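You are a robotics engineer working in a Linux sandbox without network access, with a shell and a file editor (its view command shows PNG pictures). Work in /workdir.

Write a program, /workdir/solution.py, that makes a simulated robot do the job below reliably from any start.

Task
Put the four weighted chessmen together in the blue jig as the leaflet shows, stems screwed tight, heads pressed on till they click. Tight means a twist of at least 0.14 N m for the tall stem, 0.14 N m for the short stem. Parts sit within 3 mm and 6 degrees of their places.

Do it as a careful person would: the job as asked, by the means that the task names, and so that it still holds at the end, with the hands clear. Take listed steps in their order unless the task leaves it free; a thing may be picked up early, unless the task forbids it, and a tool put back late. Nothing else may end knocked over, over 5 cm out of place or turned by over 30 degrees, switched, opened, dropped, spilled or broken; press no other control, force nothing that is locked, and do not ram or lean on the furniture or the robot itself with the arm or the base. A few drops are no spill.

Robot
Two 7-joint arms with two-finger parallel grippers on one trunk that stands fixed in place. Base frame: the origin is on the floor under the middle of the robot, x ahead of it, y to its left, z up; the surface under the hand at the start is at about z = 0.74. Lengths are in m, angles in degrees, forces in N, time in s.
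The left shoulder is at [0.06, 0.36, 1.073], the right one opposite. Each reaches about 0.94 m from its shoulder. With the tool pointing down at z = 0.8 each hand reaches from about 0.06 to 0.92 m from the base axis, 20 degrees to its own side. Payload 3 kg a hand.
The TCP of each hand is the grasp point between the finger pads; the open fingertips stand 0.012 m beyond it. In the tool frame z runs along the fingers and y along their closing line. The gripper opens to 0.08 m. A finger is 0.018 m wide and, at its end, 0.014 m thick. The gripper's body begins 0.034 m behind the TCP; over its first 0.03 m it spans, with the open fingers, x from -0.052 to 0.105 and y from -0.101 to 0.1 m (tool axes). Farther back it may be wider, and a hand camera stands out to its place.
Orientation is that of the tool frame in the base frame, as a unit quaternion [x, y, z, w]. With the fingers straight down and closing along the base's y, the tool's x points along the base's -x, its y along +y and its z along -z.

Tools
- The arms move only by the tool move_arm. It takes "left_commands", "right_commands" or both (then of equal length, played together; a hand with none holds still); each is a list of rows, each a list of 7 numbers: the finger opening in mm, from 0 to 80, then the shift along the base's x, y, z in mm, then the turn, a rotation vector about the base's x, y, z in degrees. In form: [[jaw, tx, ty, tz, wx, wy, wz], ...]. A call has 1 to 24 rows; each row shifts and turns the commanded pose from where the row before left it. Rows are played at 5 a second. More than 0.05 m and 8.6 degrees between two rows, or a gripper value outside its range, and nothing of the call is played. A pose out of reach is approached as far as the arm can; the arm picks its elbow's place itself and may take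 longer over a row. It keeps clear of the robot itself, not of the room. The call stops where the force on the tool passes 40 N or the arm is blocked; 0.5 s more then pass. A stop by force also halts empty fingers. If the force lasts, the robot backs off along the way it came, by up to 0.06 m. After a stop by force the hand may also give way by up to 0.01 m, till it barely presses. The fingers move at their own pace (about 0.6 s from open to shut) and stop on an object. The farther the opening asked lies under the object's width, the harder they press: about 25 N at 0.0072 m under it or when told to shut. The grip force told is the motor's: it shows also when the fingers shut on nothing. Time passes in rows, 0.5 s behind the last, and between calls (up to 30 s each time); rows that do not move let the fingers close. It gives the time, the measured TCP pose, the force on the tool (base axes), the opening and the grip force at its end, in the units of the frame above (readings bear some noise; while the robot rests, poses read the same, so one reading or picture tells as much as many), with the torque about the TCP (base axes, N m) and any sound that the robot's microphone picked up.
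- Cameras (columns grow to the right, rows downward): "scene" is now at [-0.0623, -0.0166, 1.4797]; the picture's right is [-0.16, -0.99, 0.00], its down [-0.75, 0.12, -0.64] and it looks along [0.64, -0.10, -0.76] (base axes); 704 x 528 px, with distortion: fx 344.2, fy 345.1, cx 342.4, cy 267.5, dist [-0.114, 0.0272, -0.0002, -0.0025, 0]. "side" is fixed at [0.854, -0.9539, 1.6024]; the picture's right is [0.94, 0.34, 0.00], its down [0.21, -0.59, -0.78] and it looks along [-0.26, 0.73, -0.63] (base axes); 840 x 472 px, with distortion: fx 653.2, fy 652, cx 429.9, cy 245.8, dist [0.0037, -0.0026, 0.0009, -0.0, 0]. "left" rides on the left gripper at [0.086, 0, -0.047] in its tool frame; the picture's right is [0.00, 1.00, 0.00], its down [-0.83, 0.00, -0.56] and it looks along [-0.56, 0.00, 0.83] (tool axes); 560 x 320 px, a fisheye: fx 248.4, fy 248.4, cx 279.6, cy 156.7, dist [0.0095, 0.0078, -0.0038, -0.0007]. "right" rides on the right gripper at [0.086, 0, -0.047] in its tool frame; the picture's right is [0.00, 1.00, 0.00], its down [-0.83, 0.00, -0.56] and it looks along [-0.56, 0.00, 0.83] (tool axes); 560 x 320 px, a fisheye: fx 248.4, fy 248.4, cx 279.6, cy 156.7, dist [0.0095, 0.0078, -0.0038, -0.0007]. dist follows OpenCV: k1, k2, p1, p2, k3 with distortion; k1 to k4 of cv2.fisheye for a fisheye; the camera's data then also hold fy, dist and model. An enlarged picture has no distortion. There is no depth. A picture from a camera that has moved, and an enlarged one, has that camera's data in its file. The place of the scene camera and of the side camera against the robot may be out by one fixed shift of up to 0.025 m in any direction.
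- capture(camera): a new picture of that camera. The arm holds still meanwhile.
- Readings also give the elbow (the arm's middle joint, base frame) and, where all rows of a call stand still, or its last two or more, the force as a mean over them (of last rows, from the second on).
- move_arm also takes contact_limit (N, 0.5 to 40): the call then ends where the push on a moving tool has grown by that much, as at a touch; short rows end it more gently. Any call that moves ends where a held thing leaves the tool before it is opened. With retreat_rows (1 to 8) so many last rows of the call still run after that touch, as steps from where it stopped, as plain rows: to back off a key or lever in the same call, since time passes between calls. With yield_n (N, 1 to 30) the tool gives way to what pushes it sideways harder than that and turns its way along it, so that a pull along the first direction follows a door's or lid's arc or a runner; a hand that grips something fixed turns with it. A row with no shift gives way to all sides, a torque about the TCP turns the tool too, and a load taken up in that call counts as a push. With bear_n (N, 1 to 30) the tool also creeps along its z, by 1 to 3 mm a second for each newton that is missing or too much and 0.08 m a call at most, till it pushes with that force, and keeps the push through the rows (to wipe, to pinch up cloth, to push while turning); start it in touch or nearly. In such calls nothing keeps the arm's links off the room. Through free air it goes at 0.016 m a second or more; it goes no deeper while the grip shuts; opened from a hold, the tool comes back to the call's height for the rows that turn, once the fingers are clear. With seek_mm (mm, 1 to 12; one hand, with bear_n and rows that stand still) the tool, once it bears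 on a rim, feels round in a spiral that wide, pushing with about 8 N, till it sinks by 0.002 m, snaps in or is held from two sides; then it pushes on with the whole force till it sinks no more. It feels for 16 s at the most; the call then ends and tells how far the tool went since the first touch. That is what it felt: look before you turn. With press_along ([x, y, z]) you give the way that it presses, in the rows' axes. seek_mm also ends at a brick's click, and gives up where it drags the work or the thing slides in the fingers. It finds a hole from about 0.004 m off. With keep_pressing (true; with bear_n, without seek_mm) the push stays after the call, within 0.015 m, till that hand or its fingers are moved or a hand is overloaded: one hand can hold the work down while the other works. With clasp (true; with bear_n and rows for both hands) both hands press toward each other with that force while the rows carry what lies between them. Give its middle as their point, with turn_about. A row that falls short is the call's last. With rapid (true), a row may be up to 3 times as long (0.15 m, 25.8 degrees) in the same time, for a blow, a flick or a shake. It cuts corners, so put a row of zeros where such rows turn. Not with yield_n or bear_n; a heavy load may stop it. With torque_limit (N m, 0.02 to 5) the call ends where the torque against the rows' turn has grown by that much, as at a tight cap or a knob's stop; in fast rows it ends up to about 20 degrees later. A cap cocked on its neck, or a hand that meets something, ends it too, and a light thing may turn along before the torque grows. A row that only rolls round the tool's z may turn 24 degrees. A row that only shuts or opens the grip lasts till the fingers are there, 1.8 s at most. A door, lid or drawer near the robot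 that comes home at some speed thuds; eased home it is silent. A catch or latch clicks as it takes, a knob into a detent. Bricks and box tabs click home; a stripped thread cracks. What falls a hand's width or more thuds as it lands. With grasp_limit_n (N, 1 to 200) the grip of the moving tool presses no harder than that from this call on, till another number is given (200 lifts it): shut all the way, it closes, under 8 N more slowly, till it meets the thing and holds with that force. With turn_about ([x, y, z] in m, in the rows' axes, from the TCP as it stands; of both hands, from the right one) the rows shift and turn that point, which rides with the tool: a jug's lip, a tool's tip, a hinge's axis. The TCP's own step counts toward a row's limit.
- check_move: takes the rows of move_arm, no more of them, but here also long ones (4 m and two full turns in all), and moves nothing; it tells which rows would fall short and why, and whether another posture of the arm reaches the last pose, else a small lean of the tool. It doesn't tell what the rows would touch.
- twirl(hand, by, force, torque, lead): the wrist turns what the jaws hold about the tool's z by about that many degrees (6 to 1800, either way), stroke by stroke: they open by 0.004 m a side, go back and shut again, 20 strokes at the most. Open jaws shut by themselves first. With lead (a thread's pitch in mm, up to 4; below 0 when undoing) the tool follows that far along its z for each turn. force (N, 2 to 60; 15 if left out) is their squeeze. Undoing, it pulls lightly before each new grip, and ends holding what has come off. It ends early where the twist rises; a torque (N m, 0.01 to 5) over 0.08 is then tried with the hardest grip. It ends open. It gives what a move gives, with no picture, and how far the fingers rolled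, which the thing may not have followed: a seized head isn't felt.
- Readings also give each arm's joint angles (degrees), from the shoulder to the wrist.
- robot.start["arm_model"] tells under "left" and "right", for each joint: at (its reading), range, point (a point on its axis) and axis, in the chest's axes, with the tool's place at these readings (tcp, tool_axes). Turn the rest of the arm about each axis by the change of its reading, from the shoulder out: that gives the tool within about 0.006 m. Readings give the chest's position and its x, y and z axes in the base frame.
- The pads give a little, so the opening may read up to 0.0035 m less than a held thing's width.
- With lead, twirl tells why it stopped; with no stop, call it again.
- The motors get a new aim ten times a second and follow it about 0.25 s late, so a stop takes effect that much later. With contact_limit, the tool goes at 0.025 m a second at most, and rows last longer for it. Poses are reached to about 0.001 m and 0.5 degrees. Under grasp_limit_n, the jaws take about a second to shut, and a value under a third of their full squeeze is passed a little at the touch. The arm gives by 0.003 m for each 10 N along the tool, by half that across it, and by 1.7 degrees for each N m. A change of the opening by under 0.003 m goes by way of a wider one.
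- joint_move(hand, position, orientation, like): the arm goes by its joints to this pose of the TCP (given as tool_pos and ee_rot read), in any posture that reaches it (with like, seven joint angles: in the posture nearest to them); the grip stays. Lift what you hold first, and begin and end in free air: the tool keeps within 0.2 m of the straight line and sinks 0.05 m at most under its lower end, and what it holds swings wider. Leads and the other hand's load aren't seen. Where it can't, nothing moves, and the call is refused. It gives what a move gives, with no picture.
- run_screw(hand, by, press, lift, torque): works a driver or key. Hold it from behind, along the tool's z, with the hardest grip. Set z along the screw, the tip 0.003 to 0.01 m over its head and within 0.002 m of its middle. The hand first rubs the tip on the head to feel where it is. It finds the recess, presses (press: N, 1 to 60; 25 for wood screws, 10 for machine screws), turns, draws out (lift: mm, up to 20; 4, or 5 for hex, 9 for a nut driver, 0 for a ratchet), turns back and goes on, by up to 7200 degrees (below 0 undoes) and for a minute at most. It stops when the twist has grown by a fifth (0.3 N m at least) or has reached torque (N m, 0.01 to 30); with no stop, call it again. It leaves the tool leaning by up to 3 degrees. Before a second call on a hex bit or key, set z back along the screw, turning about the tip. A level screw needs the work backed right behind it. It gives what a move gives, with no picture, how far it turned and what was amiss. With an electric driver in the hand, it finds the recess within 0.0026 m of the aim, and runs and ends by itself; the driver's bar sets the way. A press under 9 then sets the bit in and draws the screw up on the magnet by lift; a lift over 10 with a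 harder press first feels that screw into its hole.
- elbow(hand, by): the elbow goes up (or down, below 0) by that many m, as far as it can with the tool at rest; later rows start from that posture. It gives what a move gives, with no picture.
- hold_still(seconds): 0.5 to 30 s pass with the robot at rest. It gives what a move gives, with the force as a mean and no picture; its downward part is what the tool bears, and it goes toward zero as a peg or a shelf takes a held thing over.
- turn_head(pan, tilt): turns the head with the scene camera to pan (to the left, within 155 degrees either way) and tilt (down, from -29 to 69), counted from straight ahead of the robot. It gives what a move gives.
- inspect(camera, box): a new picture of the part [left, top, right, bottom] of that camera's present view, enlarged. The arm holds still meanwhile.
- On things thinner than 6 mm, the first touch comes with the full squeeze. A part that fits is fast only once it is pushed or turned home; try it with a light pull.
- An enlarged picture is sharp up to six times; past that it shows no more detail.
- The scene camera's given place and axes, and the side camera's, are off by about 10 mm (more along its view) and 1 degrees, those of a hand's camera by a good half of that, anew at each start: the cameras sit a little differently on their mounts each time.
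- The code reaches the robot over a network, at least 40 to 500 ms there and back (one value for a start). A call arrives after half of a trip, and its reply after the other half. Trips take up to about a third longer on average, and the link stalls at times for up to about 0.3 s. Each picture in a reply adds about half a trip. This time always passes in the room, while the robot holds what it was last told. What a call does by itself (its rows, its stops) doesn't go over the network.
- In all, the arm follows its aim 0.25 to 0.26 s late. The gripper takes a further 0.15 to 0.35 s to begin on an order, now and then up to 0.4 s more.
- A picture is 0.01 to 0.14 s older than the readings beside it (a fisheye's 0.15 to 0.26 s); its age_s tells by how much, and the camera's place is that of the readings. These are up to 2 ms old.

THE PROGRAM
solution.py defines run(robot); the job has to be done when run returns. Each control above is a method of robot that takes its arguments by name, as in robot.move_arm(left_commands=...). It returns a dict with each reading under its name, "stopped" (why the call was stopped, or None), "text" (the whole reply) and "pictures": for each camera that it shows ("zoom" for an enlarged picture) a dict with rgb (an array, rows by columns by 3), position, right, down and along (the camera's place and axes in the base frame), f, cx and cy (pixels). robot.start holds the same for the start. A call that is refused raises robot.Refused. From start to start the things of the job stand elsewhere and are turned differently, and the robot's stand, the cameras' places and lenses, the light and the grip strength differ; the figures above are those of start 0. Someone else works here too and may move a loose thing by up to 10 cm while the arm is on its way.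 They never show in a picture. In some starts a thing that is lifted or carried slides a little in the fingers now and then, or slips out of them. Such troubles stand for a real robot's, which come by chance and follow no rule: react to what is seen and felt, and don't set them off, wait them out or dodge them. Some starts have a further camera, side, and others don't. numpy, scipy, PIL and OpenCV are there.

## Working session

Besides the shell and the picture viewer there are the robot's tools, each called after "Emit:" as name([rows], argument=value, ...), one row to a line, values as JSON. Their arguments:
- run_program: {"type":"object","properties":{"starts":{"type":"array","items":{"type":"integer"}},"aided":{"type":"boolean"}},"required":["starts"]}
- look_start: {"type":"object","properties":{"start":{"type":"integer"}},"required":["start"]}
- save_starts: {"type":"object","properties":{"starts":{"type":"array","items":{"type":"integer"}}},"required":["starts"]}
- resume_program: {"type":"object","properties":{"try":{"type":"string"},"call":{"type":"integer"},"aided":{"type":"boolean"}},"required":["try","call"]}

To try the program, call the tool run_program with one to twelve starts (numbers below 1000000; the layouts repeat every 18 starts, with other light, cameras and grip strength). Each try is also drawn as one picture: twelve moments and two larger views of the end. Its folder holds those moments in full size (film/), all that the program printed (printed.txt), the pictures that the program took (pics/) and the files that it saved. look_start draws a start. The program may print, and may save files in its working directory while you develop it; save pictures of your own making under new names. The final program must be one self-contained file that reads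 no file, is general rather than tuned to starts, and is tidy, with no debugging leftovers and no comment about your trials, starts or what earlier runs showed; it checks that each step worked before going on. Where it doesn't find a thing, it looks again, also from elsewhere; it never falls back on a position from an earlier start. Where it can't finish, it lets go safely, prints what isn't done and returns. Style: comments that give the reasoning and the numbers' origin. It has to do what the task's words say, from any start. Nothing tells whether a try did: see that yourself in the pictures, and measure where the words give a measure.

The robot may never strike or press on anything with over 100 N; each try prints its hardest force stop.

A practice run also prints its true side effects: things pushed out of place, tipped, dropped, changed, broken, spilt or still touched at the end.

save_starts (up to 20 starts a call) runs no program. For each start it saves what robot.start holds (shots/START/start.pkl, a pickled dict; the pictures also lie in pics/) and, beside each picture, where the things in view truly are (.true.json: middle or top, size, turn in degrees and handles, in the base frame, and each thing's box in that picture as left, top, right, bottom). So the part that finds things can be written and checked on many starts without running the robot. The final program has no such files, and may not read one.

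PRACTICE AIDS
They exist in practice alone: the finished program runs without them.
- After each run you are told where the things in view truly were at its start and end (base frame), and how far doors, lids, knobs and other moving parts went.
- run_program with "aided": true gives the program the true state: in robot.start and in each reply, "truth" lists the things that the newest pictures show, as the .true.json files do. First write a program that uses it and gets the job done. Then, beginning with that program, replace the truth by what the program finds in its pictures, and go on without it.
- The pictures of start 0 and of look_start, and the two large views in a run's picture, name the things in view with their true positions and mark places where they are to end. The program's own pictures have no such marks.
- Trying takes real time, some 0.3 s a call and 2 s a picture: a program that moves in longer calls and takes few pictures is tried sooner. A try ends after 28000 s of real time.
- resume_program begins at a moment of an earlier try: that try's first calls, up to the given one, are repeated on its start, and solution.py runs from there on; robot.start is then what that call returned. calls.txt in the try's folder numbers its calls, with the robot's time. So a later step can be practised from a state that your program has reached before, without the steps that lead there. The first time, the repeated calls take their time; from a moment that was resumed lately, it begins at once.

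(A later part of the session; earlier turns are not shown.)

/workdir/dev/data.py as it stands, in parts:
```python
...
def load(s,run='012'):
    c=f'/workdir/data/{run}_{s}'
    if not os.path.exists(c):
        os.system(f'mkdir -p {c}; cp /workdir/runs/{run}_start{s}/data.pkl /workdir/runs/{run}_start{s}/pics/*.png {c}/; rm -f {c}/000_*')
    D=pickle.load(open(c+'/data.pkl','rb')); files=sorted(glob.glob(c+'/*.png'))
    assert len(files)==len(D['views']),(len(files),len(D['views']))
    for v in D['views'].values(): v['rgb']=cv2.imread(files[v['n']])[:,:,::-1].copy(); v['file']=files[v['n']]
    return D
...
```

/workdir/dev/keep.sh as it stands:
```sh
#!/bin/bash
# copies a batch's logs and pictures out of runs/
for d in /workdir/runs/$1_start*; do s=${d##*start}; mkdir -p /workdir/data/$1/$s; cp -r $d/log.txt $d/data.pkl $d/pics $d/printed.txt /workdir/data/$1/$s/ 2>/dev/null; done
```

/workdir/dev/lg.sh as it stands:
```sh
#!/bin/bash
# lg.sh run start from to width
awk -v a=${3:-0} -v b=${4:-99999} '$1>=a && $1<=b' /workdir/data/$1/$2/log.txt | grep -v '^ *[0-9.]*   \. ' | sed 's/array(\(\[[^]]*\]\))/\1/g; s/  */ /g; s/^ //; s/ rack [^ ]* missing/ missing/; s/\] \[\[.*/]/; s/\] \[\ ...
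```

```bash
cd /workdir; t=$(grep TROUBLE data/026/198/log.txt | awk '{print int($1)}' | head -1); dev/lg.sh 026 198 $((t-40)) $((t+420)) 190
```

```text
159.4 locate black small foot pic 40 score 0.83 moved [-0.6 0.5 -0.1] [-0. -0. 0.4] true-found [-0.1 -0.4 -0.8] yaw 0 tilt 0
176.5 gripped black small foot width 40.0 opening 38.9
181.6 TROUBLE ('rook', 0) the right hand was stopped: stopped in row 10 (right hand): the held thing left the tool; the commanded pose is now the measured one
233.9 stock 16 weakest [] missing []
233.9 move black small foot [512.4 174.1 740.9] right [512.4 174.1 760.1 105.5 0. ] None tilt 0.04 cost 0.0 to [ 594.8 -163.3 748.9] 0.0
259.0 locate black small foot pic 62 score 0.83 moved [-0.6 0.5 -0.1] [-0. 0. 0.3] true-found [ 0.2 -0.6 -0.8] yaw 0 tilt 0
268.2 gripped black small foot width 40.0 opening 38.7
276.2 in hand black small foot pic 64 score 0.82 moved [0. 0. 0.] [0. 0. 0.] true-found [-0.3 -0.2 -1.6] yaw 0 tilt 0
284.3 touched at 5.01 [-0.2 0.4]
291.3 sought to 0.62 [-0.6 -0.1]
295.8 at home black small foot pic 66 score 0.79 moved [-0.4 0.3 -1. ] [-0. 0.1 0.7] true-found [-0.4 -1. 0.1] yaw 0 tilt 0
295.8 move white small foot [784.6 235.7 740.9] left [784.6 235.6 760.1 193.6 0. ] None tilt 0.06 cost 120.7 to [594.7 -87.3 748.9] 0.0
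307.5 locate white small foot pic 69 score 0.8 moved [-0.9 -0.6 -0. ] [-0. -0. 0.1] true-found [ 0.3 -0. -0.9] yaw -1 tilt 0
329.3 gripped white small foot width 40.0 opening 0.0
330.4 TROUBLE ('bishop', 0) the fingers did not find the white small foot
383.4 stock 15 weakest ['steel small weight [595. 142. 741.] 0 0.60'] missing []
383.4 move white small foot [789.2 158.2 740.9] left [789.3 158.2 760.1 10.7 0. ] None tilt 0.06 cost 116.86 to [594.7 -87.3 748.9] 0.0
409.3 locate white small foot pic 91 score 0.95 moved [ 0.8 0.8 -0. ] [0. 0. 0.1] true-found [-1. -1. -0.9] yaw 0 tilt 0
425.1 gripped white small foot width 40.0 opening 38.7
432.6 in hand white small foot pic 93 score 0.83 moved [0. 0. 0.] [0. 0. 0.] true-found [-1.4 1.3 -0.7] yaw 0 tilt 0
436.5 touched at 4.51 [ 0.4 -0.2]
444.5 sought to 0.32 [ 0.2 -1.1]
449.9 at home white small foot pic 95 score 0.64 moved [ 0.8 0.3 -0.4] [ 0. -0. 0.] true-found [-1.5 0. -0.4] yaw 0 tilt 0
449.9 move black large foot [692.4 276. 741. ] left [692.4 276. 760.2 266. 0. ] None tilt 0.23 cost 0.0 to [594.6 -11.3 748.9] 0.0
455.4 locate black large foot pic 98 score 0.83 moved [ 0.3 -1.1 -0.1] [ 0.1 -0. 0.7] true-found [-0.7 0.1 -0.8] yaw 0 tilt 0
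469.2 gripped black large foot width 46.0 opening 44.9
476.3 in hand black large foot pic 100 score 0.56 moved [0. 0. 0.] [0. 0. 0.] true-found [ 0.1 0.5 -0.4] yaw 0 tilt 0
486.6 touched at 3.73 [-0.1 -0.6]
497.4 sought to -0.07 [-1. -1.1]
502.1 at home black large foot pic 102 score 0.63 moved [-0.2 -0.6 -0.7] [-0. 0.1 0.1] true-found [-0.4 -0.1 -0.2] yaw 0 tilt 0
502.1 move white large foot [478.1 100.3 740.9] left [478.1 100.3 760.1 277.6 0. ] None tilt 0.11 cost 0.0 to [594.5 64.7 748.9] 0.0
507.2 locate white large foot pic 105 score 0.95 moved [ 0.5 -0.3 -0. ] [0.1 0. 0.2] true-found [-1.6 -0.1 -0.8] yaw 0 tilt 0
525.0 gripped white large foot width 46.0 opening 44.6
529.7 in hand white large foot pic 107 score 0.85 moved [0. 0. 0.] [0. 0. 0.] true-found [-0.2 -0.2 -0.7] yaw 0 tilt 0
536.1 touched at 2.74 [-0.1 0.3]
540.7 sought to 0.34 [-0.4 -0.1]
546.1 at home white large foot pic 109 score 0.64 moved [ 0. -0.5 -0.6] [-0. 0.1 0.3] true-found [-0.5 -0.2 -0.3] yaw 0 tilt 0
546.1 move steel small weight [ 764.7 -209.9 740.9] right [ 764.7 -209.9 754.9 30. 0. ] None tilt 0.01 cost 40.0 to [ 594.8 -163.3 762.9] 0.0
558.3 locate steel small weight pic 112 score 0.92 moved [ 0.9 -0.1 -0. ] [-0. 0. -0.] true-found [-0.6 -0.9 -0.9] yaw 21 tilt 0
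564.9 gripped steel small weight width 23.0 opening 21.5
570.4 in hand steel small weight pic 114 score 0.52 moved [0. 0. 0.] [0. 0. 0.] true-found [-1.3 0.4 -0.4] yaw 21 tilt 0
577.3 touched at 0.0 [-0.1 -0.1]
581.9 at home steel small weight pic 116 score 0.96 moved [-0.4 0.6 0.3] [-0. 0. -0.] true-found [-0.5 -0.2 -1.2] yaw -84 tilt 0
581.9 move steel small weight [595.5 141.8 740.9] right [595.5 141.8 754.9 90. 0. ] None tilt 0.02 cost 58.48 to [594.7 -87.3 762.9] 0.0
589.0 locate steel small weight pic 119 score 0.94 moved [-0.3 0. -0. ] [-0. 0. -0.] true-found [-0.2 -0.8 -0.9] yaw -55 tilt 0
```

Emit:
run_program(starts=[212,213,214,215,217,218,220,221,226,228], aided=true)

```text
start 212: the program ran to its end; ended at 1406 s after 991 calls; force stops 0; side effects: none; picture: runs/027_start212/film.png
truly, at the start (base frame, m): large foot middle [0.423, 0.296, 0.757], turned -168.0 degrees; large steel weight middle [0.769, 0.085, 0.745], turned 26.0 degrees; large foot middle [0.427, 0.171, 0.757], turned -14.0 degrees; large steel weight middle [0.689, 0.12, 0.745], turned 53.0 degrees; small foot middle [0.759, 0.278, 0.757], turned 168.0 degrees; small steel weight middle [0.661, 0.279, 0.745], turned -5.0 degrees; small foot middle [0.582, 0.223, 0.757], turned 123.0 degrees; small steel weight middle [0.533, -0.115, 0.745], turned 49.0 degrees; tall stem middle [0.365, -0.431, 0.78], turned -48.0 degrees; king head middle [0.506, 0.115, 0.763], turned 163.0 degrees; tall stem middle [0.553, -0.273, 0.78], turned 26.0 degrees; queen head middle [0.668, -0.312, 0.756], turned -113.0 degrees; short stem middle [0.439, -0.116, 0.77], turned 128.0 degrees; bishop head middle [0.719, 0.169, 0.756], turned -84.0 degrees; short stem middle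 [0.476, -0.195, 0.77], turned -175.0 degrees; rook head middle [0.745, -0.241, 0.754], turned -135.0 degrees
truly, at the end (base frame, m): large foot middle [0.594, 0.064, 0.765], turned -150.0 degrees; large steel weight middle [0.594, 0.065, 0.767], turned 26.0 degrees; large foot middle [0.594, -0.012, 0.765], turned -32.0 degrees; large steel weight middle [0.594, -0.011, 0.767], turned 50.0 degrees; small foot middle [0.594, -0.088, 0.765], turned 148.0 degrees; small steel weight middle [0.594, -0.088, 0.767], turned -7.0 degrees; small foot middle [0.594, -0.164, 0.765], turned 149.0 degrees; small steel weight middle [0.594, -0.164, 0.767], turned 62.0 degrees; tall stem middle [0.365, -0.431, 0.78], turned -48.0 degrees; king head middle [0.506, 0.115, 0.763], turned 163.0 degrees; tall stem middle [0.594, -0.012, 0.802], turned -30.0 degrees; queen head middle [0.668, -0.312, 0.756], turned -113.0 degrees; short stem middle [0.594, -0.088, 0.792], turned 73.0 degrees; bishop head middle [0.719, 0.169, 0.756], turned -84.0 degrees; short stem middle [0.594, -0.164, 0.792], turned 131.0 degrees; rook head middle [0.745, -0.241, 0.754], turned -135.0 degrees
Trying again: the right hand has no way to [ 365. -430.  794.   15.   -8.].
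Trying again: the right hand has no way to [ 365. -431.  794.  315.   -8.].
Trying again: the right hand has no way to [ 365. -430.  794.   15.   -8.].
Trying again: the right hand has no way to [ 365. -431.  794.  315.   -8.].
Trying again: the right hand has no way to [ 365. -430.  794.   15.   -8.].
Trying again: the right hand has no way to [ 365. -431.  794.  315.   -8.].
Trying again: the right hand has no way to [ 365. -430.  794.   15.   -8.].
Giving up: the right hand has no way to [ 365. -431.  794.  315.   -8.].
Not done: the black rook head is not in its place; the white bishop head is not in its place; the black queen head is not in its place; the white tall stem is not in its place; the white king head is not in its place.

start 213: the program ran to its end; ended at 2252 s after 1425 calls; force stops 0; side effects: none; picture: runs/027_start213/film.png
truly, at the start (base frame, m): large foot middle [0.39, 0.001, 0.757], turned 162.0 degrees; large steel weight middle [0.464, -0.089, 0.745], turned 89.0 degrees; large foot middle [0.708, 0.342, 0.757], turned -71.0 degrees; large steel weight middle [0.61, 0.199, 0.745], turned 101.0 degrees; small foot middle [0.608, 0.104, 0.757], turned 163.0 degrees; small steel weight middle [0.746, 0.214, 0.745], turned -140.0 degrees; small foot middle [0.66, 0.264, 0.757], turned -142.0 degrees; small steel weight middle [0.474, -0.14, 0.745], turned -179.0 degrees; tall stem middle [0.719, -0.458, 0.78], turned -179.0 degrees; king head middle [0.397, -0.152, 0.763], turned -16.0 degrees; tall stem middle [0.609, -0.403, 0.78], turned 29.0 degrees; queen head middle [0.785, -0.005, 0.752], turned -64.0 degrees; short stem middle [0.669, -0.169, 0.77], turned 144.0 degrees; bishop head middle [0.671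, -0.372, 0.756], turned 35.0 degrees; short stem middle [0.522, -0.348, 0.77], turned -147.0 degrees; rook head middle [0.749, 0.113, 0.754], turned -56.0 degrees
truly, at the end (base frame, m): large foot middle [0.594, -0.036, 0.765], turned 150.0 degrees; large steel weight middle [0.594, -0.112, 0.767], turned 87.0 degrees; large foot middle [0.594, -0.112, 0.765], turned -91.0 degrees; large steel weight middle [0.595, -0.036, 0.767], turned 102.0 degrees; small foot middle [0.594, -0.188, 0.765], turned 148.0 degrees; small steel weight middle [0.595, -0.188, 0.767], turned -152.0 degrees; small foot middle [0.594, -0.264, 0.765], turned -151.0 degrees; small steel weight middle [0.595, -0.264, 0.767], turned 177.0 degrees; tall stem middle [0.594, -0.036, 0.802], turned 128.0 degrees; king head middle [0.594, -0.036, 0.857], turned -90.0 degrees; tall stem middle [0.594, -0.112, 0.802], turned -26.0 degrees; queen head middle [0.594, -0.112, 0.85], turned -135.0 degrees; short stem middle [0.594, -0.188, 0.792], turned 90.0 degrees; bishop head middle [0.594, -0.187, 0.83], turned -89.0 degrees; short stem middle [0.594, -0.264, 0.792], turned 158.0 degrees; rook head middle [0.594, -0.264, 0.828], turned 91.0 degrees
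Trying again: the left hand was stopped: stopped in row 20 (left hand): the held thing left the tool; the commanded pose is now the measured one.
Trying again: the right hand was stopped: stopped in row 21 (right hand): the held thing left the tool; the commanded pose is now the measured one.
Trying again: the right hand was stopped: stopped in row 12 (right hand): the held thing left the tool; the commanded pose is now the measured one.
Trying again: the black rook head is not where it was seen.
All four chessmen stand finished in the jig. The stems took a twist of (N m): rook 0.23, bishop 0.23, queen 0.23, king 0.23.

start 214: the program ran to its end; ended at 1777 s after 1119 calls; force stops 0; side effects: none; picture: runs/027_start214/film.png
truly, at the start (base frame, m): large foot middle [0.519, 0.301, 0.757], turned 49.0 degrees; large steel weight middle [0.456, 0.208, 0.745], turned 155.0 degrees; large foot middle [0.706, 0.129, 0.757], turned -171.0 degrees; large steel weight middle [0.553, 0.098, 0.745], turned -36.0 degrees; small foot middle [0.406, -0.077, 0.757], turned 42.0 degrees; small steel weight middle [0.718, 0.074, 0.745], turned 171.0 degrees; small foot middle [0.465, 0.092, 0.757], turned -90.0 degrees; small steel weight middle [0.485, -0.164, 0.745], turned -165.0 degrees; tall stem middle [0.677, -0.362, 0.78], turned 137.0 degrees; king head middle [0.662, 0.046, 0.763], turned -11.0 degrees; tall stem middle [0.46, -0.325, 0.78], turned 22.0 degrees; queen head middle [0.675, -0.216, 0.752], turned 80.0 degrees; short stem middle [0.501, -0.239, 0.77], turned -31.0 degrees; bishop head middle [0.633, 0.113, 0.756], turned 146.0 degrees; short stem middle [0.404, -0.442, 0.77], turned -29.0 degrees; rook head middle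 [0.78, -0.129, 0.754], turned 165.0 degrees
truly, at the end (base frame, m): large foot middle [0.594, -0.036, 0.765], turned 32.0 degrees; large steel weight middle [0.594, -0.036, 0.767], turned 157.0 degrees; large foot middle [0.594, -0.112, 0.765], turned -151.0 degrees; large steel weight middle [0.595, -0.112, 0.767], turned -37.0 degrees; small foot middle [0.594, -0.188, 0.765], turned 32.0 degrees; small steel weight middle [0.594, -0.188, 0.767], turned 176.0 degrees; small foot middle [0.595, -0.264, 0.765], turned -30.0 degrees; small steel weight middle [0.594, -0.263, 0.767], turned -150.0 degrees; tall stem middle [0.594, -0.036, 0.802], turned 85.0 degrees; king head middle [0.594, -0.036, 0.857], turned -89.0 degrees; tall stem middle [0.594, -0.112, 0.802], turned -35.0 degrees; queen head middle [0.594, -0.112, 0.85], turned 134.0 degrees; short stem middle [0.594, -0.188, 0.792], turned -37.0 degrees; bishop head middle [0.594, -0.188, 0.83], turned -89.0 degrees; short stem middle [0.595, -0.264, 0.792], turned -83.0 degrees; rook head middle [0.595, -0.264, 0.828], turned 180.0 degrees
All four chessmen stand finished in the jig. The stems took a twist of (N m): rook 0.26, bishop 0.23, queen 0.24, king 0.29.

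start 215: the program ran to its end; ended at 2030 s after 1095 calls; force stops 0; side effects: none; picture: runs/027_start215/film.png
truly, at the start (base frame, m): large foot middle [0.447, 0.169, 0.757], turned 65.0 degrees; large steel weight middle [0.723, 0.388, 0.745], turned 119.0 degrees; large foot middle [0.735, 0.175, 0.757], turned 55.0 degrees; large steel weight middle [0.846, 0.353, 0.745], turned -15.0 degrees; small foot middle [0.39, 0.257, 0.757], turned -25.0 degrees; small steel weight middle [0.65, 0.38, 0.745], turned -54.0 degrees; small foot middle [0.45, 0.001, 0.757], turned -174.0 degrees; small steel weight middle [0.802, 0.145, 0.745], turned -148.0 degrees; tall stem middle [0.641, -0.36, 0.78], turned -50.0 degrees; king head middle [0.669, 0.259, 0.763], turned -26.0 degrees; tall stem middle [0.414, -0.058, 0.78], turned -88.0 degrees; queen head middle [0.721, 0.066, 0.764], turned 58.0 degrees; short stem middle [0.517, -0.157, 0.77], turned -4.0 degrees; bishop head middle [0.795, -0.028, 0.756], turned -3.0 degrees; short stem middle [0.556, -0.293, 0.77], turned 180.0 degrees; rook head middle [0.513, 0.035, 0.754], turned 141.0 degrees
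truly, at the end (base frame, m): large foot middle [0.594, 0.164, 0.765], turned 89.0 degrees; large steel weight middle [0.595, 0.088, 0.767], turned 118.0 degrees; large foot middle [0.594, 0.088, 0.765], turned -31.0 degrees; large steel weight middle [0.594, 0.164, 0.767], turned -17.0 degrees; small foot middle [0.594, 0.012, 0.765], turned -32.0 degrees; small steel weight middle [0.594, 0.012, 0.767], turned -50.0 degrees; small foot middle [0.594, -0.064, 0.765], turned 150.0 degrees; small steel weight middle [0.594, -0.064, 0.767], turned -149.0 degrees; tall stem middle [0.594, 0.164, 0.802], turned -105.0 degrees; king head middle [0.594, 0.164, 0.857], turned -90.0 degrees; tall stem middle [0.594, 0.088, 0.802], turned -143.0 degrees; queen head middle [0.594, 0.088, 0.85], turned 44.0 degrees; short stem middle [0.594, 0.012, 0.792], turned -59.0 degrees; bishop head middle [0.594, 0.013, 0.83], turned -90.0 degrees; short stem middle [0.594, -0.064, 0.792], turned 126.0 degrees; rook head middle [0.594, -0.064, 0.828], turned 180.0 degrees
Trying again: the black small foot is not where it was seen.
Trying again: the left hand was stopped: stopped in row 9 (left hand): the held thing left the tool; the commanded pose is now the measured one.
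All four chessmen stand finished in the jig. The stems took a twist of (N m): rook 0.33, bishop 0.38, queen 0.22, king 0.30.

start 217: the program ran to its end; ended at 1571 s after 1123 calls; force stops 0; side effects: none; picture: runs/027_start217/film.png
truly, at the start (base frame, m): large foot middle [0.613, 0.376, 0.757], turned -120.0 degrees; large steel weight middle [0.701, 0.252, 0.745], turned 19.0 degrees; large foot middle [0.868, 0.257, 0.757], turned 5.0 degrees; large steel weight middle [0.595, -0.159, 0.745], turned -94.0 degrees; small foot middle [0.633, 0.15, 0.757], turned -43.0 degrees; small steel weight middle [0.797, 0.175, 0.745], turned -173.0 degrees; small foot middle [0.604, 0.281, 0.757], turned -120.0 degrees; small steel weight middle [0.838, 0.097, 0.745], turned -132.0 degrees; tall stem middle [0.58, -0.409, 0.78], turned 116.0 degrees; king head middle [0.75, 0.097, 0.763], turned 32.0 degrees; tall stem middle [0.75, -0.448, 0.78], turned -113.0 degrees; queen head middle [0.577, 0.046, 0.756], turned -176.0 degrees; short stem middle [0.578, -0.01, 0.77], turned -1.0 degrees; bishop head middle [0.853, -0.25, 0.756], turned 169.0 degrees; short stem middle [0.577, -0.219, 0.77], turned 99.0 degrees; rook head middle [0.769, -0.298, 0.754], turned -60.0 degrees
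truly, at the end (base frame, m): large foot middle [0.694, 0.014, 0.765], turned -151.0 degrees; large steel weight middle [0.694, 0.014, 0.767], turned 19.0 degrees; large foot middle [0.694, -0.062, 0.765], turned -31.0 degrees; large steel weight middle [0.694, -0.062, 0.767], turned -94.0 degrees; small foot middle [0.694, -0.138, 0.765], turned -29.0 degrees; small steel weight middle [0.694, -0.138, 0.767], turned -171.0 degrees; small foot middle [0.694, -0.214, 0.765], turned -151.0 degrees; small steel weight middle [0.694, -0.214, 0.767], turned -133.0 degrees; tall stem middle [0.694, 0.014, 0.802], turned 60.0 degrees; king head middle [0.694, 0.014, 0.857], turned 91.0 degrees; tall stem middle [0.694, -0.062, 0.802], turned -169.0 degrees; queen head middle [0.694, -0.062, 0.85], turned -179.0 degrees; short stem middle [0.694, -0.138, 0.792], turned -53.0 degrees; bishop head middle [0.694, -0.138, 0.83], turned -91.0 degrees; short stem middle [0.694, -0.214, 0.792], turned 45.0 degrees; rook head middle [0.694, -0.214, 0.828], turned -89.0 degrees
All four chessmen stand finished in the jig. The stems took a twist of (N m): rook 0.29, bishop 0.23, queen 0.24, king 0.24.

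start 218: the program ran to its end; ended at 1596 s after 1158 calls; force stops 0; side effects: none; picture: runs/027_start218/film.png
truly, at the start (base frame, m): large foot middle [0.577, 0.146, 0.757], turned -83.0 degrees; large steel weight middle [0.723, 0.243, 0.745], turned 125.0 degrees; large foot middle [0.517, -0.017, 0.757], turned 131.0 degrees; large steel weight middle [0.835, 0.044, 0.745], turned -73.0 degrees; small foot middle [0.581, 0.247, 0.757], turned -32.0 degrees; small steel weight middle [0.649, 0.162, 0.745], turned 143.0 degrees; small foot middle [0.796, 0.142, 0.757], turned 169.0 degrees; small steel weight middle [0.83, -0.254, 0.745], turned -72.0 degrees; tall stem middle [0.63, -0.38, 0.78], turned 35.0 degrees; king head middle [0.812, -0.048, 0.763], turned 179.0 degrees; tall stem middle [0.793, -0.385, 0.78], turned 68.0 degrees; queen head middle [0.718, -0.246, 0.756], turned -69.0 degrees; short stem middle [0.507, -0.122, 0.77], turned 12.0 degrees; bishop head middle [0.522, -0.179, 0.756], turned -65.0 degrees; short stem middle [0.494, -0.234, 0.77], turned 175.0 degrees; rook head middle [0.661, 0.114, 0.754], turned 113.0 degrees
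truly, at the end (base frame, m): large foot middle [0.644, 0.014, 0.765], turned -91.0 degrees; large steel weight middle [0.644, 0.014, 0.767], turned 122.0 degrees; large foot middle [0.644, -0.062, 0.765], turned 149.0 degrees; large steel weight middle [0.644, -0.062, 0.767], turned -74.0 degrees; small foot middle [0.644, -0.138, 0.765], turned -32.0 degrees; small steel weight middle [0.644, -0.138, 0.767], turned 142.0 degrees; small foot middle [0.644, -0.214, 0.765], turned 148.0 degrees; small steel weight middle [0.644, -0.213, 0.767], turned -73.0 degrees; tall stem middle [0.644, 0.014, 0.802], turned -19.0 degrees; king head middle [0.644, 0.014, 0.857], turned -91.0 degrees; tall stem middle [0.644, -0.062, 0.802], turned 13.0 degrees; queen head middle [0.644, -0.062, 0.85], turned -91.0 degrees; short stem middle [0.644, -0.138, 0.792], turned -44.0 degrees; bishop head middle [0.644, -0.138, 0.83], turned -87.0 degrees; short stem middle [0.644, -0.214, 0.792], turned 120.0 degrees; rook head middle [0.644, -0.214, 0.828], turned 90.0 degrees
Trying again: the black rook head is no longer where it was.
All four chessmen stand finished in the jig. The stems took a twist of (N m): rook 0.24, bishop 0.21, queen 0.22, king 0.26.

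start 220: the program ran to its end; ended at 1499 s after 1059 calls; force stops 0; side effects: none; picture: runs/027_start220/film.png
truly, at the start (base frame, m): large foot middle [0.839, 0.216, 0.757], turned 165.0 degrees; large steel weight middle [0.5, -0.002, 0.745], turned 37.0 degrees; large foot middle [0.616, 0.198, 0.757], turned 39.0 degrees; large steel weight middle [0.515, 0.283, 0.745], turned 33.0 degrees; small foot middle [0.536, 0.118, 0.757], turned -99.0 degrees; small steel weight middle [0.453, 0.224, 0.745], turned -135.0 degrees; small foot middle [0.473, -0.136, 0.757], turned -39.0 degrees; small steel weight middle [0.754, 0.244, 0.745], turned -75.0 degrees; tall stem middle [0.474, -0.254, 0.78], turned 172.0 degrees; king head middle [0.556, -0.309, 0.763], turned 157.0 degrees; tall stem middle [0.838, -0.354, 0.78], turned -96.0 degrees; queen head middle [0.794, 0.043, 0.756], turned -65.0 degrees; short stem middle [0.417, -0.201, 0.77], turned 101.0 degrees; bishop head middle [0.44, -0.072, 0.756], turned 167.0 degrees; short stem middle [0.615, -0.422, 0.77], turned 21.0 degrees; rook head middle [0.721, 0.169, 0.754], turned 121.0 degrees
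truly, at the end (base frame, m): large foot middle [0.594, 0.014, 0.765], turned 150.0 degrees; large steel weight middle [0.594, -0.062, 0.767], turned 35.0 degrees; large foot middle [0.594, -0.062, 0.765], turned 29.0 degrees; small foot middle [0.594, -0.138, 0.765], turned -91.0 degrees; small steel weight middle [0.594, -0.214, 0.767], turned -138.0 degrees; small foot middle [0.594, -0.214, 0.765], turned -91.0 degrees; small steel weight middle [0.594, -0.138, 0.767], turned -77.0 degrees; tall stem middle [0.594, 0.014, 0.802], turned 119.0 degrees; king head middle [0.594, 0.014, 0.857], turned 91.0 degrees; tall stem middle [0.594, -0.062, 0.802], turned -152.0 degrees; queen head middle [0.594, -0.062, 0.85], turned -44.0 degrees; short stem middle [0.594, -0.138, 0.792], turned 47.0 degrees; bishop head middle [0.594, -0.138, 0.83], turned -89.0 degrees; short stem middle [0.594, -0.214, 0.792], turned -34.0 degrees; rook head middle [0.594, -0.214, 0.828], turned 90.0 degrees
All four chessmen stand finished in the jig. The stems took a twist of (N m): rook 0.23, bishop 0.22, queen 0.22, king 0.24.

start 221: the program ran to its end; ended at 1373 s after 920 calls; force stops 0; side effects: none; picture: runs/027_start221/film.png
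truly, at the start (base frame, m): large foot middle [0.752, 0.318, 0.757], turned 5.0 degrees; large steel weight middle [0.765, -0.112, 0.745], turned -110.0 degrees; large foot middle [0.498, 0.177, 0.757], turned -171.0 degrees; large steel weight middle [0.448, 0.102, 0.745], turned -9.0 degrees; small foot middle [0.683, 0.246, 0.757], turned 169.0 degrees; small steel weight middle [0.687, 0.315, 0.745], turned 14.0 degrees; small foot middle [0.684, 0.062, 0.757], turned 172.0 degrees; small steel weight middle [0.733, 0.142, 0.745], turned -120.0 degrees; tall stem middle [0.536, -0.332, 0.78], turned -14.0 degrees; king head middle [0.453, -0.181, 0.763], turned 83.0 degrees; tall stem middle [0.7, -0.311, 0.78], turned -114.0 degrees; queen head middle [0.427, -0.081, 0.756], turned -70.0 degrees; short stem middle [0.448, 0.001, 0.77], turned 106.0 degrees; bishop head middle [0.569, -0.387, 0.756], turned 177.0 degrees; short stem middle [0.718, -0.385, 0.77], turned -62.0 degrees; rook head middle [0.508, 0.021, 0.754], turned 137.0 degrees
truly, at the end (base frame, m): large foot middle [0.594, 0.014, 0.765], turned -31.0 degrees; large steel weight middle [0.594, -0.062, 0.767], turned -112.0 degrees; large foot middle [0.594, -0.062, 0.765], turned -152.0 degrees; large steel weight middle [0.594, 0.014, 0.767], turned -8.0 degrees; small foot middle [0.594, -0.138, 0.765], turned 151.0 degrees; small steel weight middle [0.594, -0.138, 0.767], turned 13.0 degrees; small foot middle [0.595, -0.214, 0.765], turned 150.0 degrees; small steel weight middle [0.594, -0.213, 0.767], turned -120.0 degrees; tall stem middle [0.594, 0.014, 0.802], turned -69.0 degrees; king head middle [0.594, 0.014, 0.857], turned 89.0 degrees; tall stem middle [0.594, -0.062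, 0.802], turned -171.0 degrees; queen head middle [0.594, -0.062, 0.85], turned -45.0 degrees; short stem middle [0.594, -0.138, 0.792], turned 54.0 degrees; bishop head middle [0.594, -0.138, 0.83], turned -91.0 degrees; short stem middle [0.595, -0.214, 0.792], turned -116.0 degrees; rook head middle [0.595, -0.214, 0.828], turned 180.0 degrees
All four chessmen stand finished in the jig. The stems took a twist of (N m): rook 0.30, bishop 0.22, queen 0.24, king 0.22.

start 226: the program ran to its end; ended at 1796 s after 1219 calls; force stops 0; side effects: none; picture: runs/027_start226/film.png
truly, at the start (base frame, m): large foot middle [0.674, 0.4, 0.757], turned -173.0 degrees; large steel weight middle [0.345, 0.344, 0.745], turned 153.0 degrees; large foot middle [0.76, 0.524, 0.757], turned -153.0 degrees; large steel weight middle [0.786, 0.066, 0.745], turned 16.0 degrees; small foot middle [0.464, 0.156, 0.757], turned -41.0 degrees; small steel weight middle [0.561, 0.372, 0.745], turned -124.0 degrees; small foot middle [0.803, 0.339, 0.757], turned 110.0 degrees; small steel weight middle [0.672, 0.203, 0.745], turned -22.0 degrees; tall stem middle [0.686, -0.168, 0.78], turned 121.0 degrees; king head middle [0.601, -0.056, 0.771], turned 8.0 degrees; tall stem middle [0.454, -0.243, 0.78], turned 55.0 degrees; queen head middle [0.691, 0.258, 0.756], turned -92.0 degrees; short stem middle [0.757, -0.264, 0.77], turned 164.0 degrees; bishop head middle [0.736, 0.304, 0.756], turned -109.0 degrees; short stem middle [0.522, -0.144, 0.77], turned -110.0 degrees; rook head middle [0.706, 0.216, 0.754], turned -69.0 degrees
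truly, at the end (base frame, m): large foot middle [0.594, 0.164, 0.765], turned -151.0 degrees; large steel weight middle [0.594, 0.164, 0.767], turned 152.0 degrees; large foot middle [0.594, 0.088, 0.765], turned -151.0 degrees; large steel weight middle [0.594, 0.088, 0.767], turned 0.0 degrees; small foot middle [0.594, 0.012, 0.765], turned -28.0 degrees; small steel weight middle [0.594, 0.012, 0.767], turned -121.0 degrees; small foot middle [0.594, -0.064, 0.765], turned 30.0 degrees; small steel weight middle [0.594, -0.064, 0.767], turned -22.0 degrees; tall stem middle [0.594, 0.164, 0.802], turned 65.0 degrees; king head middle [0.594, 0.164, 0.857], turned -90.0 degrees; tall stem middle [0.594, 0.088, 0.802], turned -2.0 degrees; queen head middle [0.594, 0.088, 0.85], turned -91.0 degrees; short stem middle [0.594, 0.012, 0.792], turned 127.0 degrees; bishop head middle [0.594, 0.012, 0.83], turned -91.0 degrees; short stem middle [0.594, -0.064, 0.792], turned -164.0 degrees; rook head middle [0.594, -0.064, 0.828], turned -90.0 degrees
Trying again: the left hand was stopped: stopped in row 2 (left hand): the force on the tool changed by as much as was asked; the commanded pose now lies on the row's line, as far along as the tool got.
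All four chessmen stand finished in the jig. The stems took a twist of (N m): rook 0.28, bishop 0.22, queen 0.36, king 0.25.

start 228: the program ran to its end; ended at 2087 s after 1118 calls; force stops 0; side effects: none; picture: runs/027_start228/film.png
truly, at the start (base frame, m): large foot middle [0.757, 0.441, 0.757], turned -46.0 degrees; large steel weight middle [0.674, 0.415, 0.745], turned 63.0 degrees; large foot middle [0.671, 0.289, 0.757], turned 87.0 degrees; large steel weight middle [0.58, 0.151, 0.745], turned 72.0 degrees; small foot middle [0.557, 0.284, 0.757], turned 119.0 degrees; small steel weight middle [0.735, 0.351, 0.745], turned -98.0 degrees; small foot middle [0.792, 0.289, 0.757], turned 110.0 degrees; small steel weight middle [0.868, 0.289, 0.745], turned -79.0 degrees; tall stem middle [0.586, -0.184, 0.78], turned -55.0 degrees; king head middle [0.767, -0.041, 0.763], turned -31.0 degrees; tall stem middle [0.928, -0.229, 0.78], turned 94.0 degrees; queen head middle [0.766, -0.207, 0.756], turned -139.0 degrees; short stem middle [0.782, -0.125, 0.77], turned -129.0 degrees; bishop head middle [0.531, 0.204, 0.756], turned 14.0 degrees; short stem middle [0.798, -0.422, 0.77], turned 89.0 degrees; rook head middle [0.859, 0.108, 0.762], turned 126.0 degrees
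truly, at the end (base frame, m): large foot middle [0.694, 0.164, 0.765], turned -31.0 degrees; large steel weight middle [0.694, 0.165, 0.767], turned 60.0 degrees; large foot middle [0.694, 0.088, 0.765], turned 90.0 degrees; large steel weight middle [0.694, 0.089, 0.767], turned 71.0 degrees; small foot middle [0.694, 0.012, 0.765], turned 88.0 degrees; small steel weight middle [0.694, 0.012, 0.767], turned -100.0 degrees; small foot middle [0.694, -0.064, 0.765], turned 29.0 degrees; small steel weight middle [0.694, -0.064, 0.767], turned -79.0 degrees; tall stem middle [0.694, 0.164, 0.802], turned -109.0 degrees; king head middle [0.694, 0.164, 0.857], turned -91.0 degrees; tall stem middle [0.694, 0.088, 0.802], turned 39.0 degrees; queen head middle [0.694, 0.088, 0.85], turned -135.0 degrees; short stem middle [0.694, 0.012, 0.792], turned 174.0 degrees; bishop head middle [0.694, 0.012, 0.83], turned -90.0 degrees; short stem middle [0.694, -0.064, 0.792], turned 61.0 degrees; rook head middle [0.694, -0.064, 0.828], turned 91.0 degrees
Trying again: the black small foot is not where it was seen.
All four chessmen stand finished in the jig. The stems took a twist of (N m): rook 0.27, bishop 0.25, queen 0.27, king 0.24.
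```

```bash
cd /workdir; dev/keep.sh 027; grep -h "caught?" data/027/*/log.txt | awk '{printf "%s ", $3}'; echo; t=$(grep TROUBLE data/027/212/log.txt | awk '{print int($1)}' | head -1); awk -v a=$((t-30)) -v b=$((t+6)) '$1>=a && $1<=b' data/027/212/log.txt | sed 's/array(\(\[[^]]*\]\))/\1/g; s/  */ /g' | cut -c1-170; cd dev; python3 - <<'EOF'
import pickle
for run,s in (('027',220),('018',124)):
    D=pickle.load(open(f'../data/{run}/{s}/data.pkl','rb')); last={}
    for p in D['pics']:
        for t in p['truth']:
            if 'weight' in t['name'] and abs(t['centre'][2]-0.767)<0.003: last[round(t['centre'][1],2)]=(p['t'],t['name'],t['centre'])
    print(s,D['pics'][-1]['t'],last)
EOF
```

```text
-0.3 0.7 -0.2 -0.3 0.4 0.1 -0.4 -0.2 0.0 -0.2 0.8 0.7 1.2 -0.9 -1.7 0.2 -0.7 -1.0 -0.2 0.8 0.1 0.2 0.2 0.0 -0.8 -0.2 0.3 0.6 -0.8 0.8 0.5 -0.4 -0.4 0.3 -0.1 0.5 0.2 -1.0 0.3 
 934.2 . r [593.1 -11.9 839.1 118.2 -0. ] F [-0.2 0.9 0.3] Tz -0.01 o 20.9 q [ 24. 107. -71.] 
 935.2 . r [593.1 -11.9 839.1 118.2 -0. ] F [ 0.6 -0.1 0.2] Tz 0.0 o 20.9 q [ 24. 107. -71.] 
 936.3 . r [593.1 -11.9 839.1 118.2 -0. ] F [ 0.4 0.3 -0.2] Tz -0.03 o 20.9 q [ 24. 107. -71.] 
 937.3 . r [593.1 -11.9 839.1 118.2 -0. ] F [-0.7 0. -0.1] Tz 0.01 o 20.9 q [ 24. 107. -71.] 
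 938.4 . r [593.1 -11.9 839.1 118.2 -0.1] F [ 0.7 -0.4 0. ] Tz 0.0 o 20.9 q [ 24. 107. -71.] 
 939.7 . r [593.8 -11.6 839.2 117.1 0. ] F [-0.8 -0.3 0. ] Tz -0.03 o 20.9 q [ 24. 107. -71.] 
 941.1 . r [593.8 -11.6 839.1 116.1 0. ] F [-0.1 -0.3 0.1] Tz -0.01 o 20.9 q [ 24. 107. -70.] 
 942.4 . r [593.7 -11.6 839.1 115.1 0.1] F [ 0. -0.2 -0.3] Tz 0.02 o 20.9 q [ 23. 107. -69.] 
 943.8 . r [593.7 -11.6 839.1 114.4 0.1] F [-0.1 -0.8 -0.7] Tz 0.17 o 20.9 q [ 23. 107. -68.] 
 945.2 . r [593.6 -11.5 839.1 113.4 0.1] F [-0.1 0.1 0.7] Tz 0.22 o 20.9 q [ 23. 107. -67.] 
 946.5 . r [593.6 -11.7 839.2 112.4 -0. ] F [0.3 0.2 0.3] Tz 0.23 o 20.9 q [ 23. 107. -66.] 
 947.6 . r [593.6 -11.6 839.2 112.4 -0. ] F [ 0.3 -0.2 0.2] Tz 0.18 o 20.9 q [ 23. 107. -66.] 
 948.6 . r [593.6 -11.6 839.2 112.4 -0. ] F [ 0.2 -0.1 0.5] Tz 0.18 o 20.9 q [ 23. 107. -66.] 
 949.7 . r [593.6 -11.6 839.1 112.3 0.1] F [ 0.6 -0.3 -0.2] Tz 0.19 o 20.9 q [ 23. 107. -66.] 
 949.7 twist 0.21 [-2 -1 2 18 22 24 18 18 20]
 950.8 . r [593.7 -11.7 839. 112. 0.1] F [0.3 0.2 0. ] Tz -0.01 o 36.8 q [ 23. 107. -66.] 
 952.2 . r [594. -11.8 879.1 112.2 0.1] F [ 0.7 0.2 -0.9] Tz 0.0 o 36.8 q [ 25. 107. -67.] 
 953.0 . r [593.8 -11.7 889.8 112. 0.1] F [ 0.5 -0.3 -0.1] Tz 0.02 o 36.8 q [ 25. 107. -68.] 
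 954.1 . r [593.9 -11.7 890. 112. 0.1] F [1. 0.5 0.2] Tz 0.02 o 36.8 q [ 25. 107. -68.] 
 954.1 at home black tall stem pic 120 score 0.76 moved [-0.1 0.5 -0.6] [ 0.2 0.2 -0. ] true-found [ 0.7 -0.9 -0.7] yaw -120 tilt 0
 954.1 move white tall stem [ 364.3 -430.9 740.8] right [ 364.6 -430.7 793.8 15. -8. ] None tilt 0.17 cost 48.0 to [ 432. -240. 740.8] 0.0
 959.9 . r [ 371.4 -426.3 867.6 15. -8.2] F [ 0.5 0.5 -1.2] Tz 0.02 o 36.8 q [ 3. 166. -21.] 
 960.9 . r [ 371.6 -426.1 867.7 15.1 -8.2] F [ 0. -0.1 -0.9] Tz 0.0 o 36.8 q [ 3. 166. -21.] 
 960.9 locate white tall stem pic 123 score 0.79 moved [-0. 1.1 -0. ] [ 0.1 -0.2 -0. ] true-found [ 0.7 -1.2 -1.3] yaw -48 tilt 0
 962.4 . r [ 372. -427.8 900.7 15.1 -8.2] F [-0.9 0.3 0.2] Tz 0.0 o 36.8 q [ 2. 165. -22.] 
 963.6 . r [ 374.1 -425.2 999.1 15.3 0. ] F [ 0.5 0.3 -0.7] Tz -0.03 o 36.8 q [ -1. 164. -27.] 
 964.8 . r [ 380.5 -479.5 1130.2 -0. -0.1] F [ 0.4 0.4 -0.4] Tz 0.06 o 36.8 q [ -1. 146. -20.] 
 964.8 TROUBLE ('king', 2) the right hand has no way to [ 365. -430. 794. 15. -8.]
220 1495.9 {-0.21: (1495.9, 'small steel weight', [0.594, -0.214, 0.767]), -0.14: (1495.9, 'small steel weight', [0.594, -0.138, 0.767]), -0.06: (1495.9, 'large steel weight', [0.594, -0.062, 0.767]), 0.01: (1202.1, 'large steel weight', [0.594, 0.014, 0.767])}
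124 2550.0 {-0.27: (1409.0, 'small steel weight', [0.594, -0.265, 0.767]), -0.19: (2334.7, 'small steel weight', [0.594, -0.188, 0.767]), -0.11: (2550.0, 'large steel weight', [0.594, -0.112, 0.767]), -0.04: (2550.0, 'large steel weight', [0.594, -0.036, 0.767]), -0.26: (2550.0, 'small steel weight', [0.594, -0.263, 0.767])}
```

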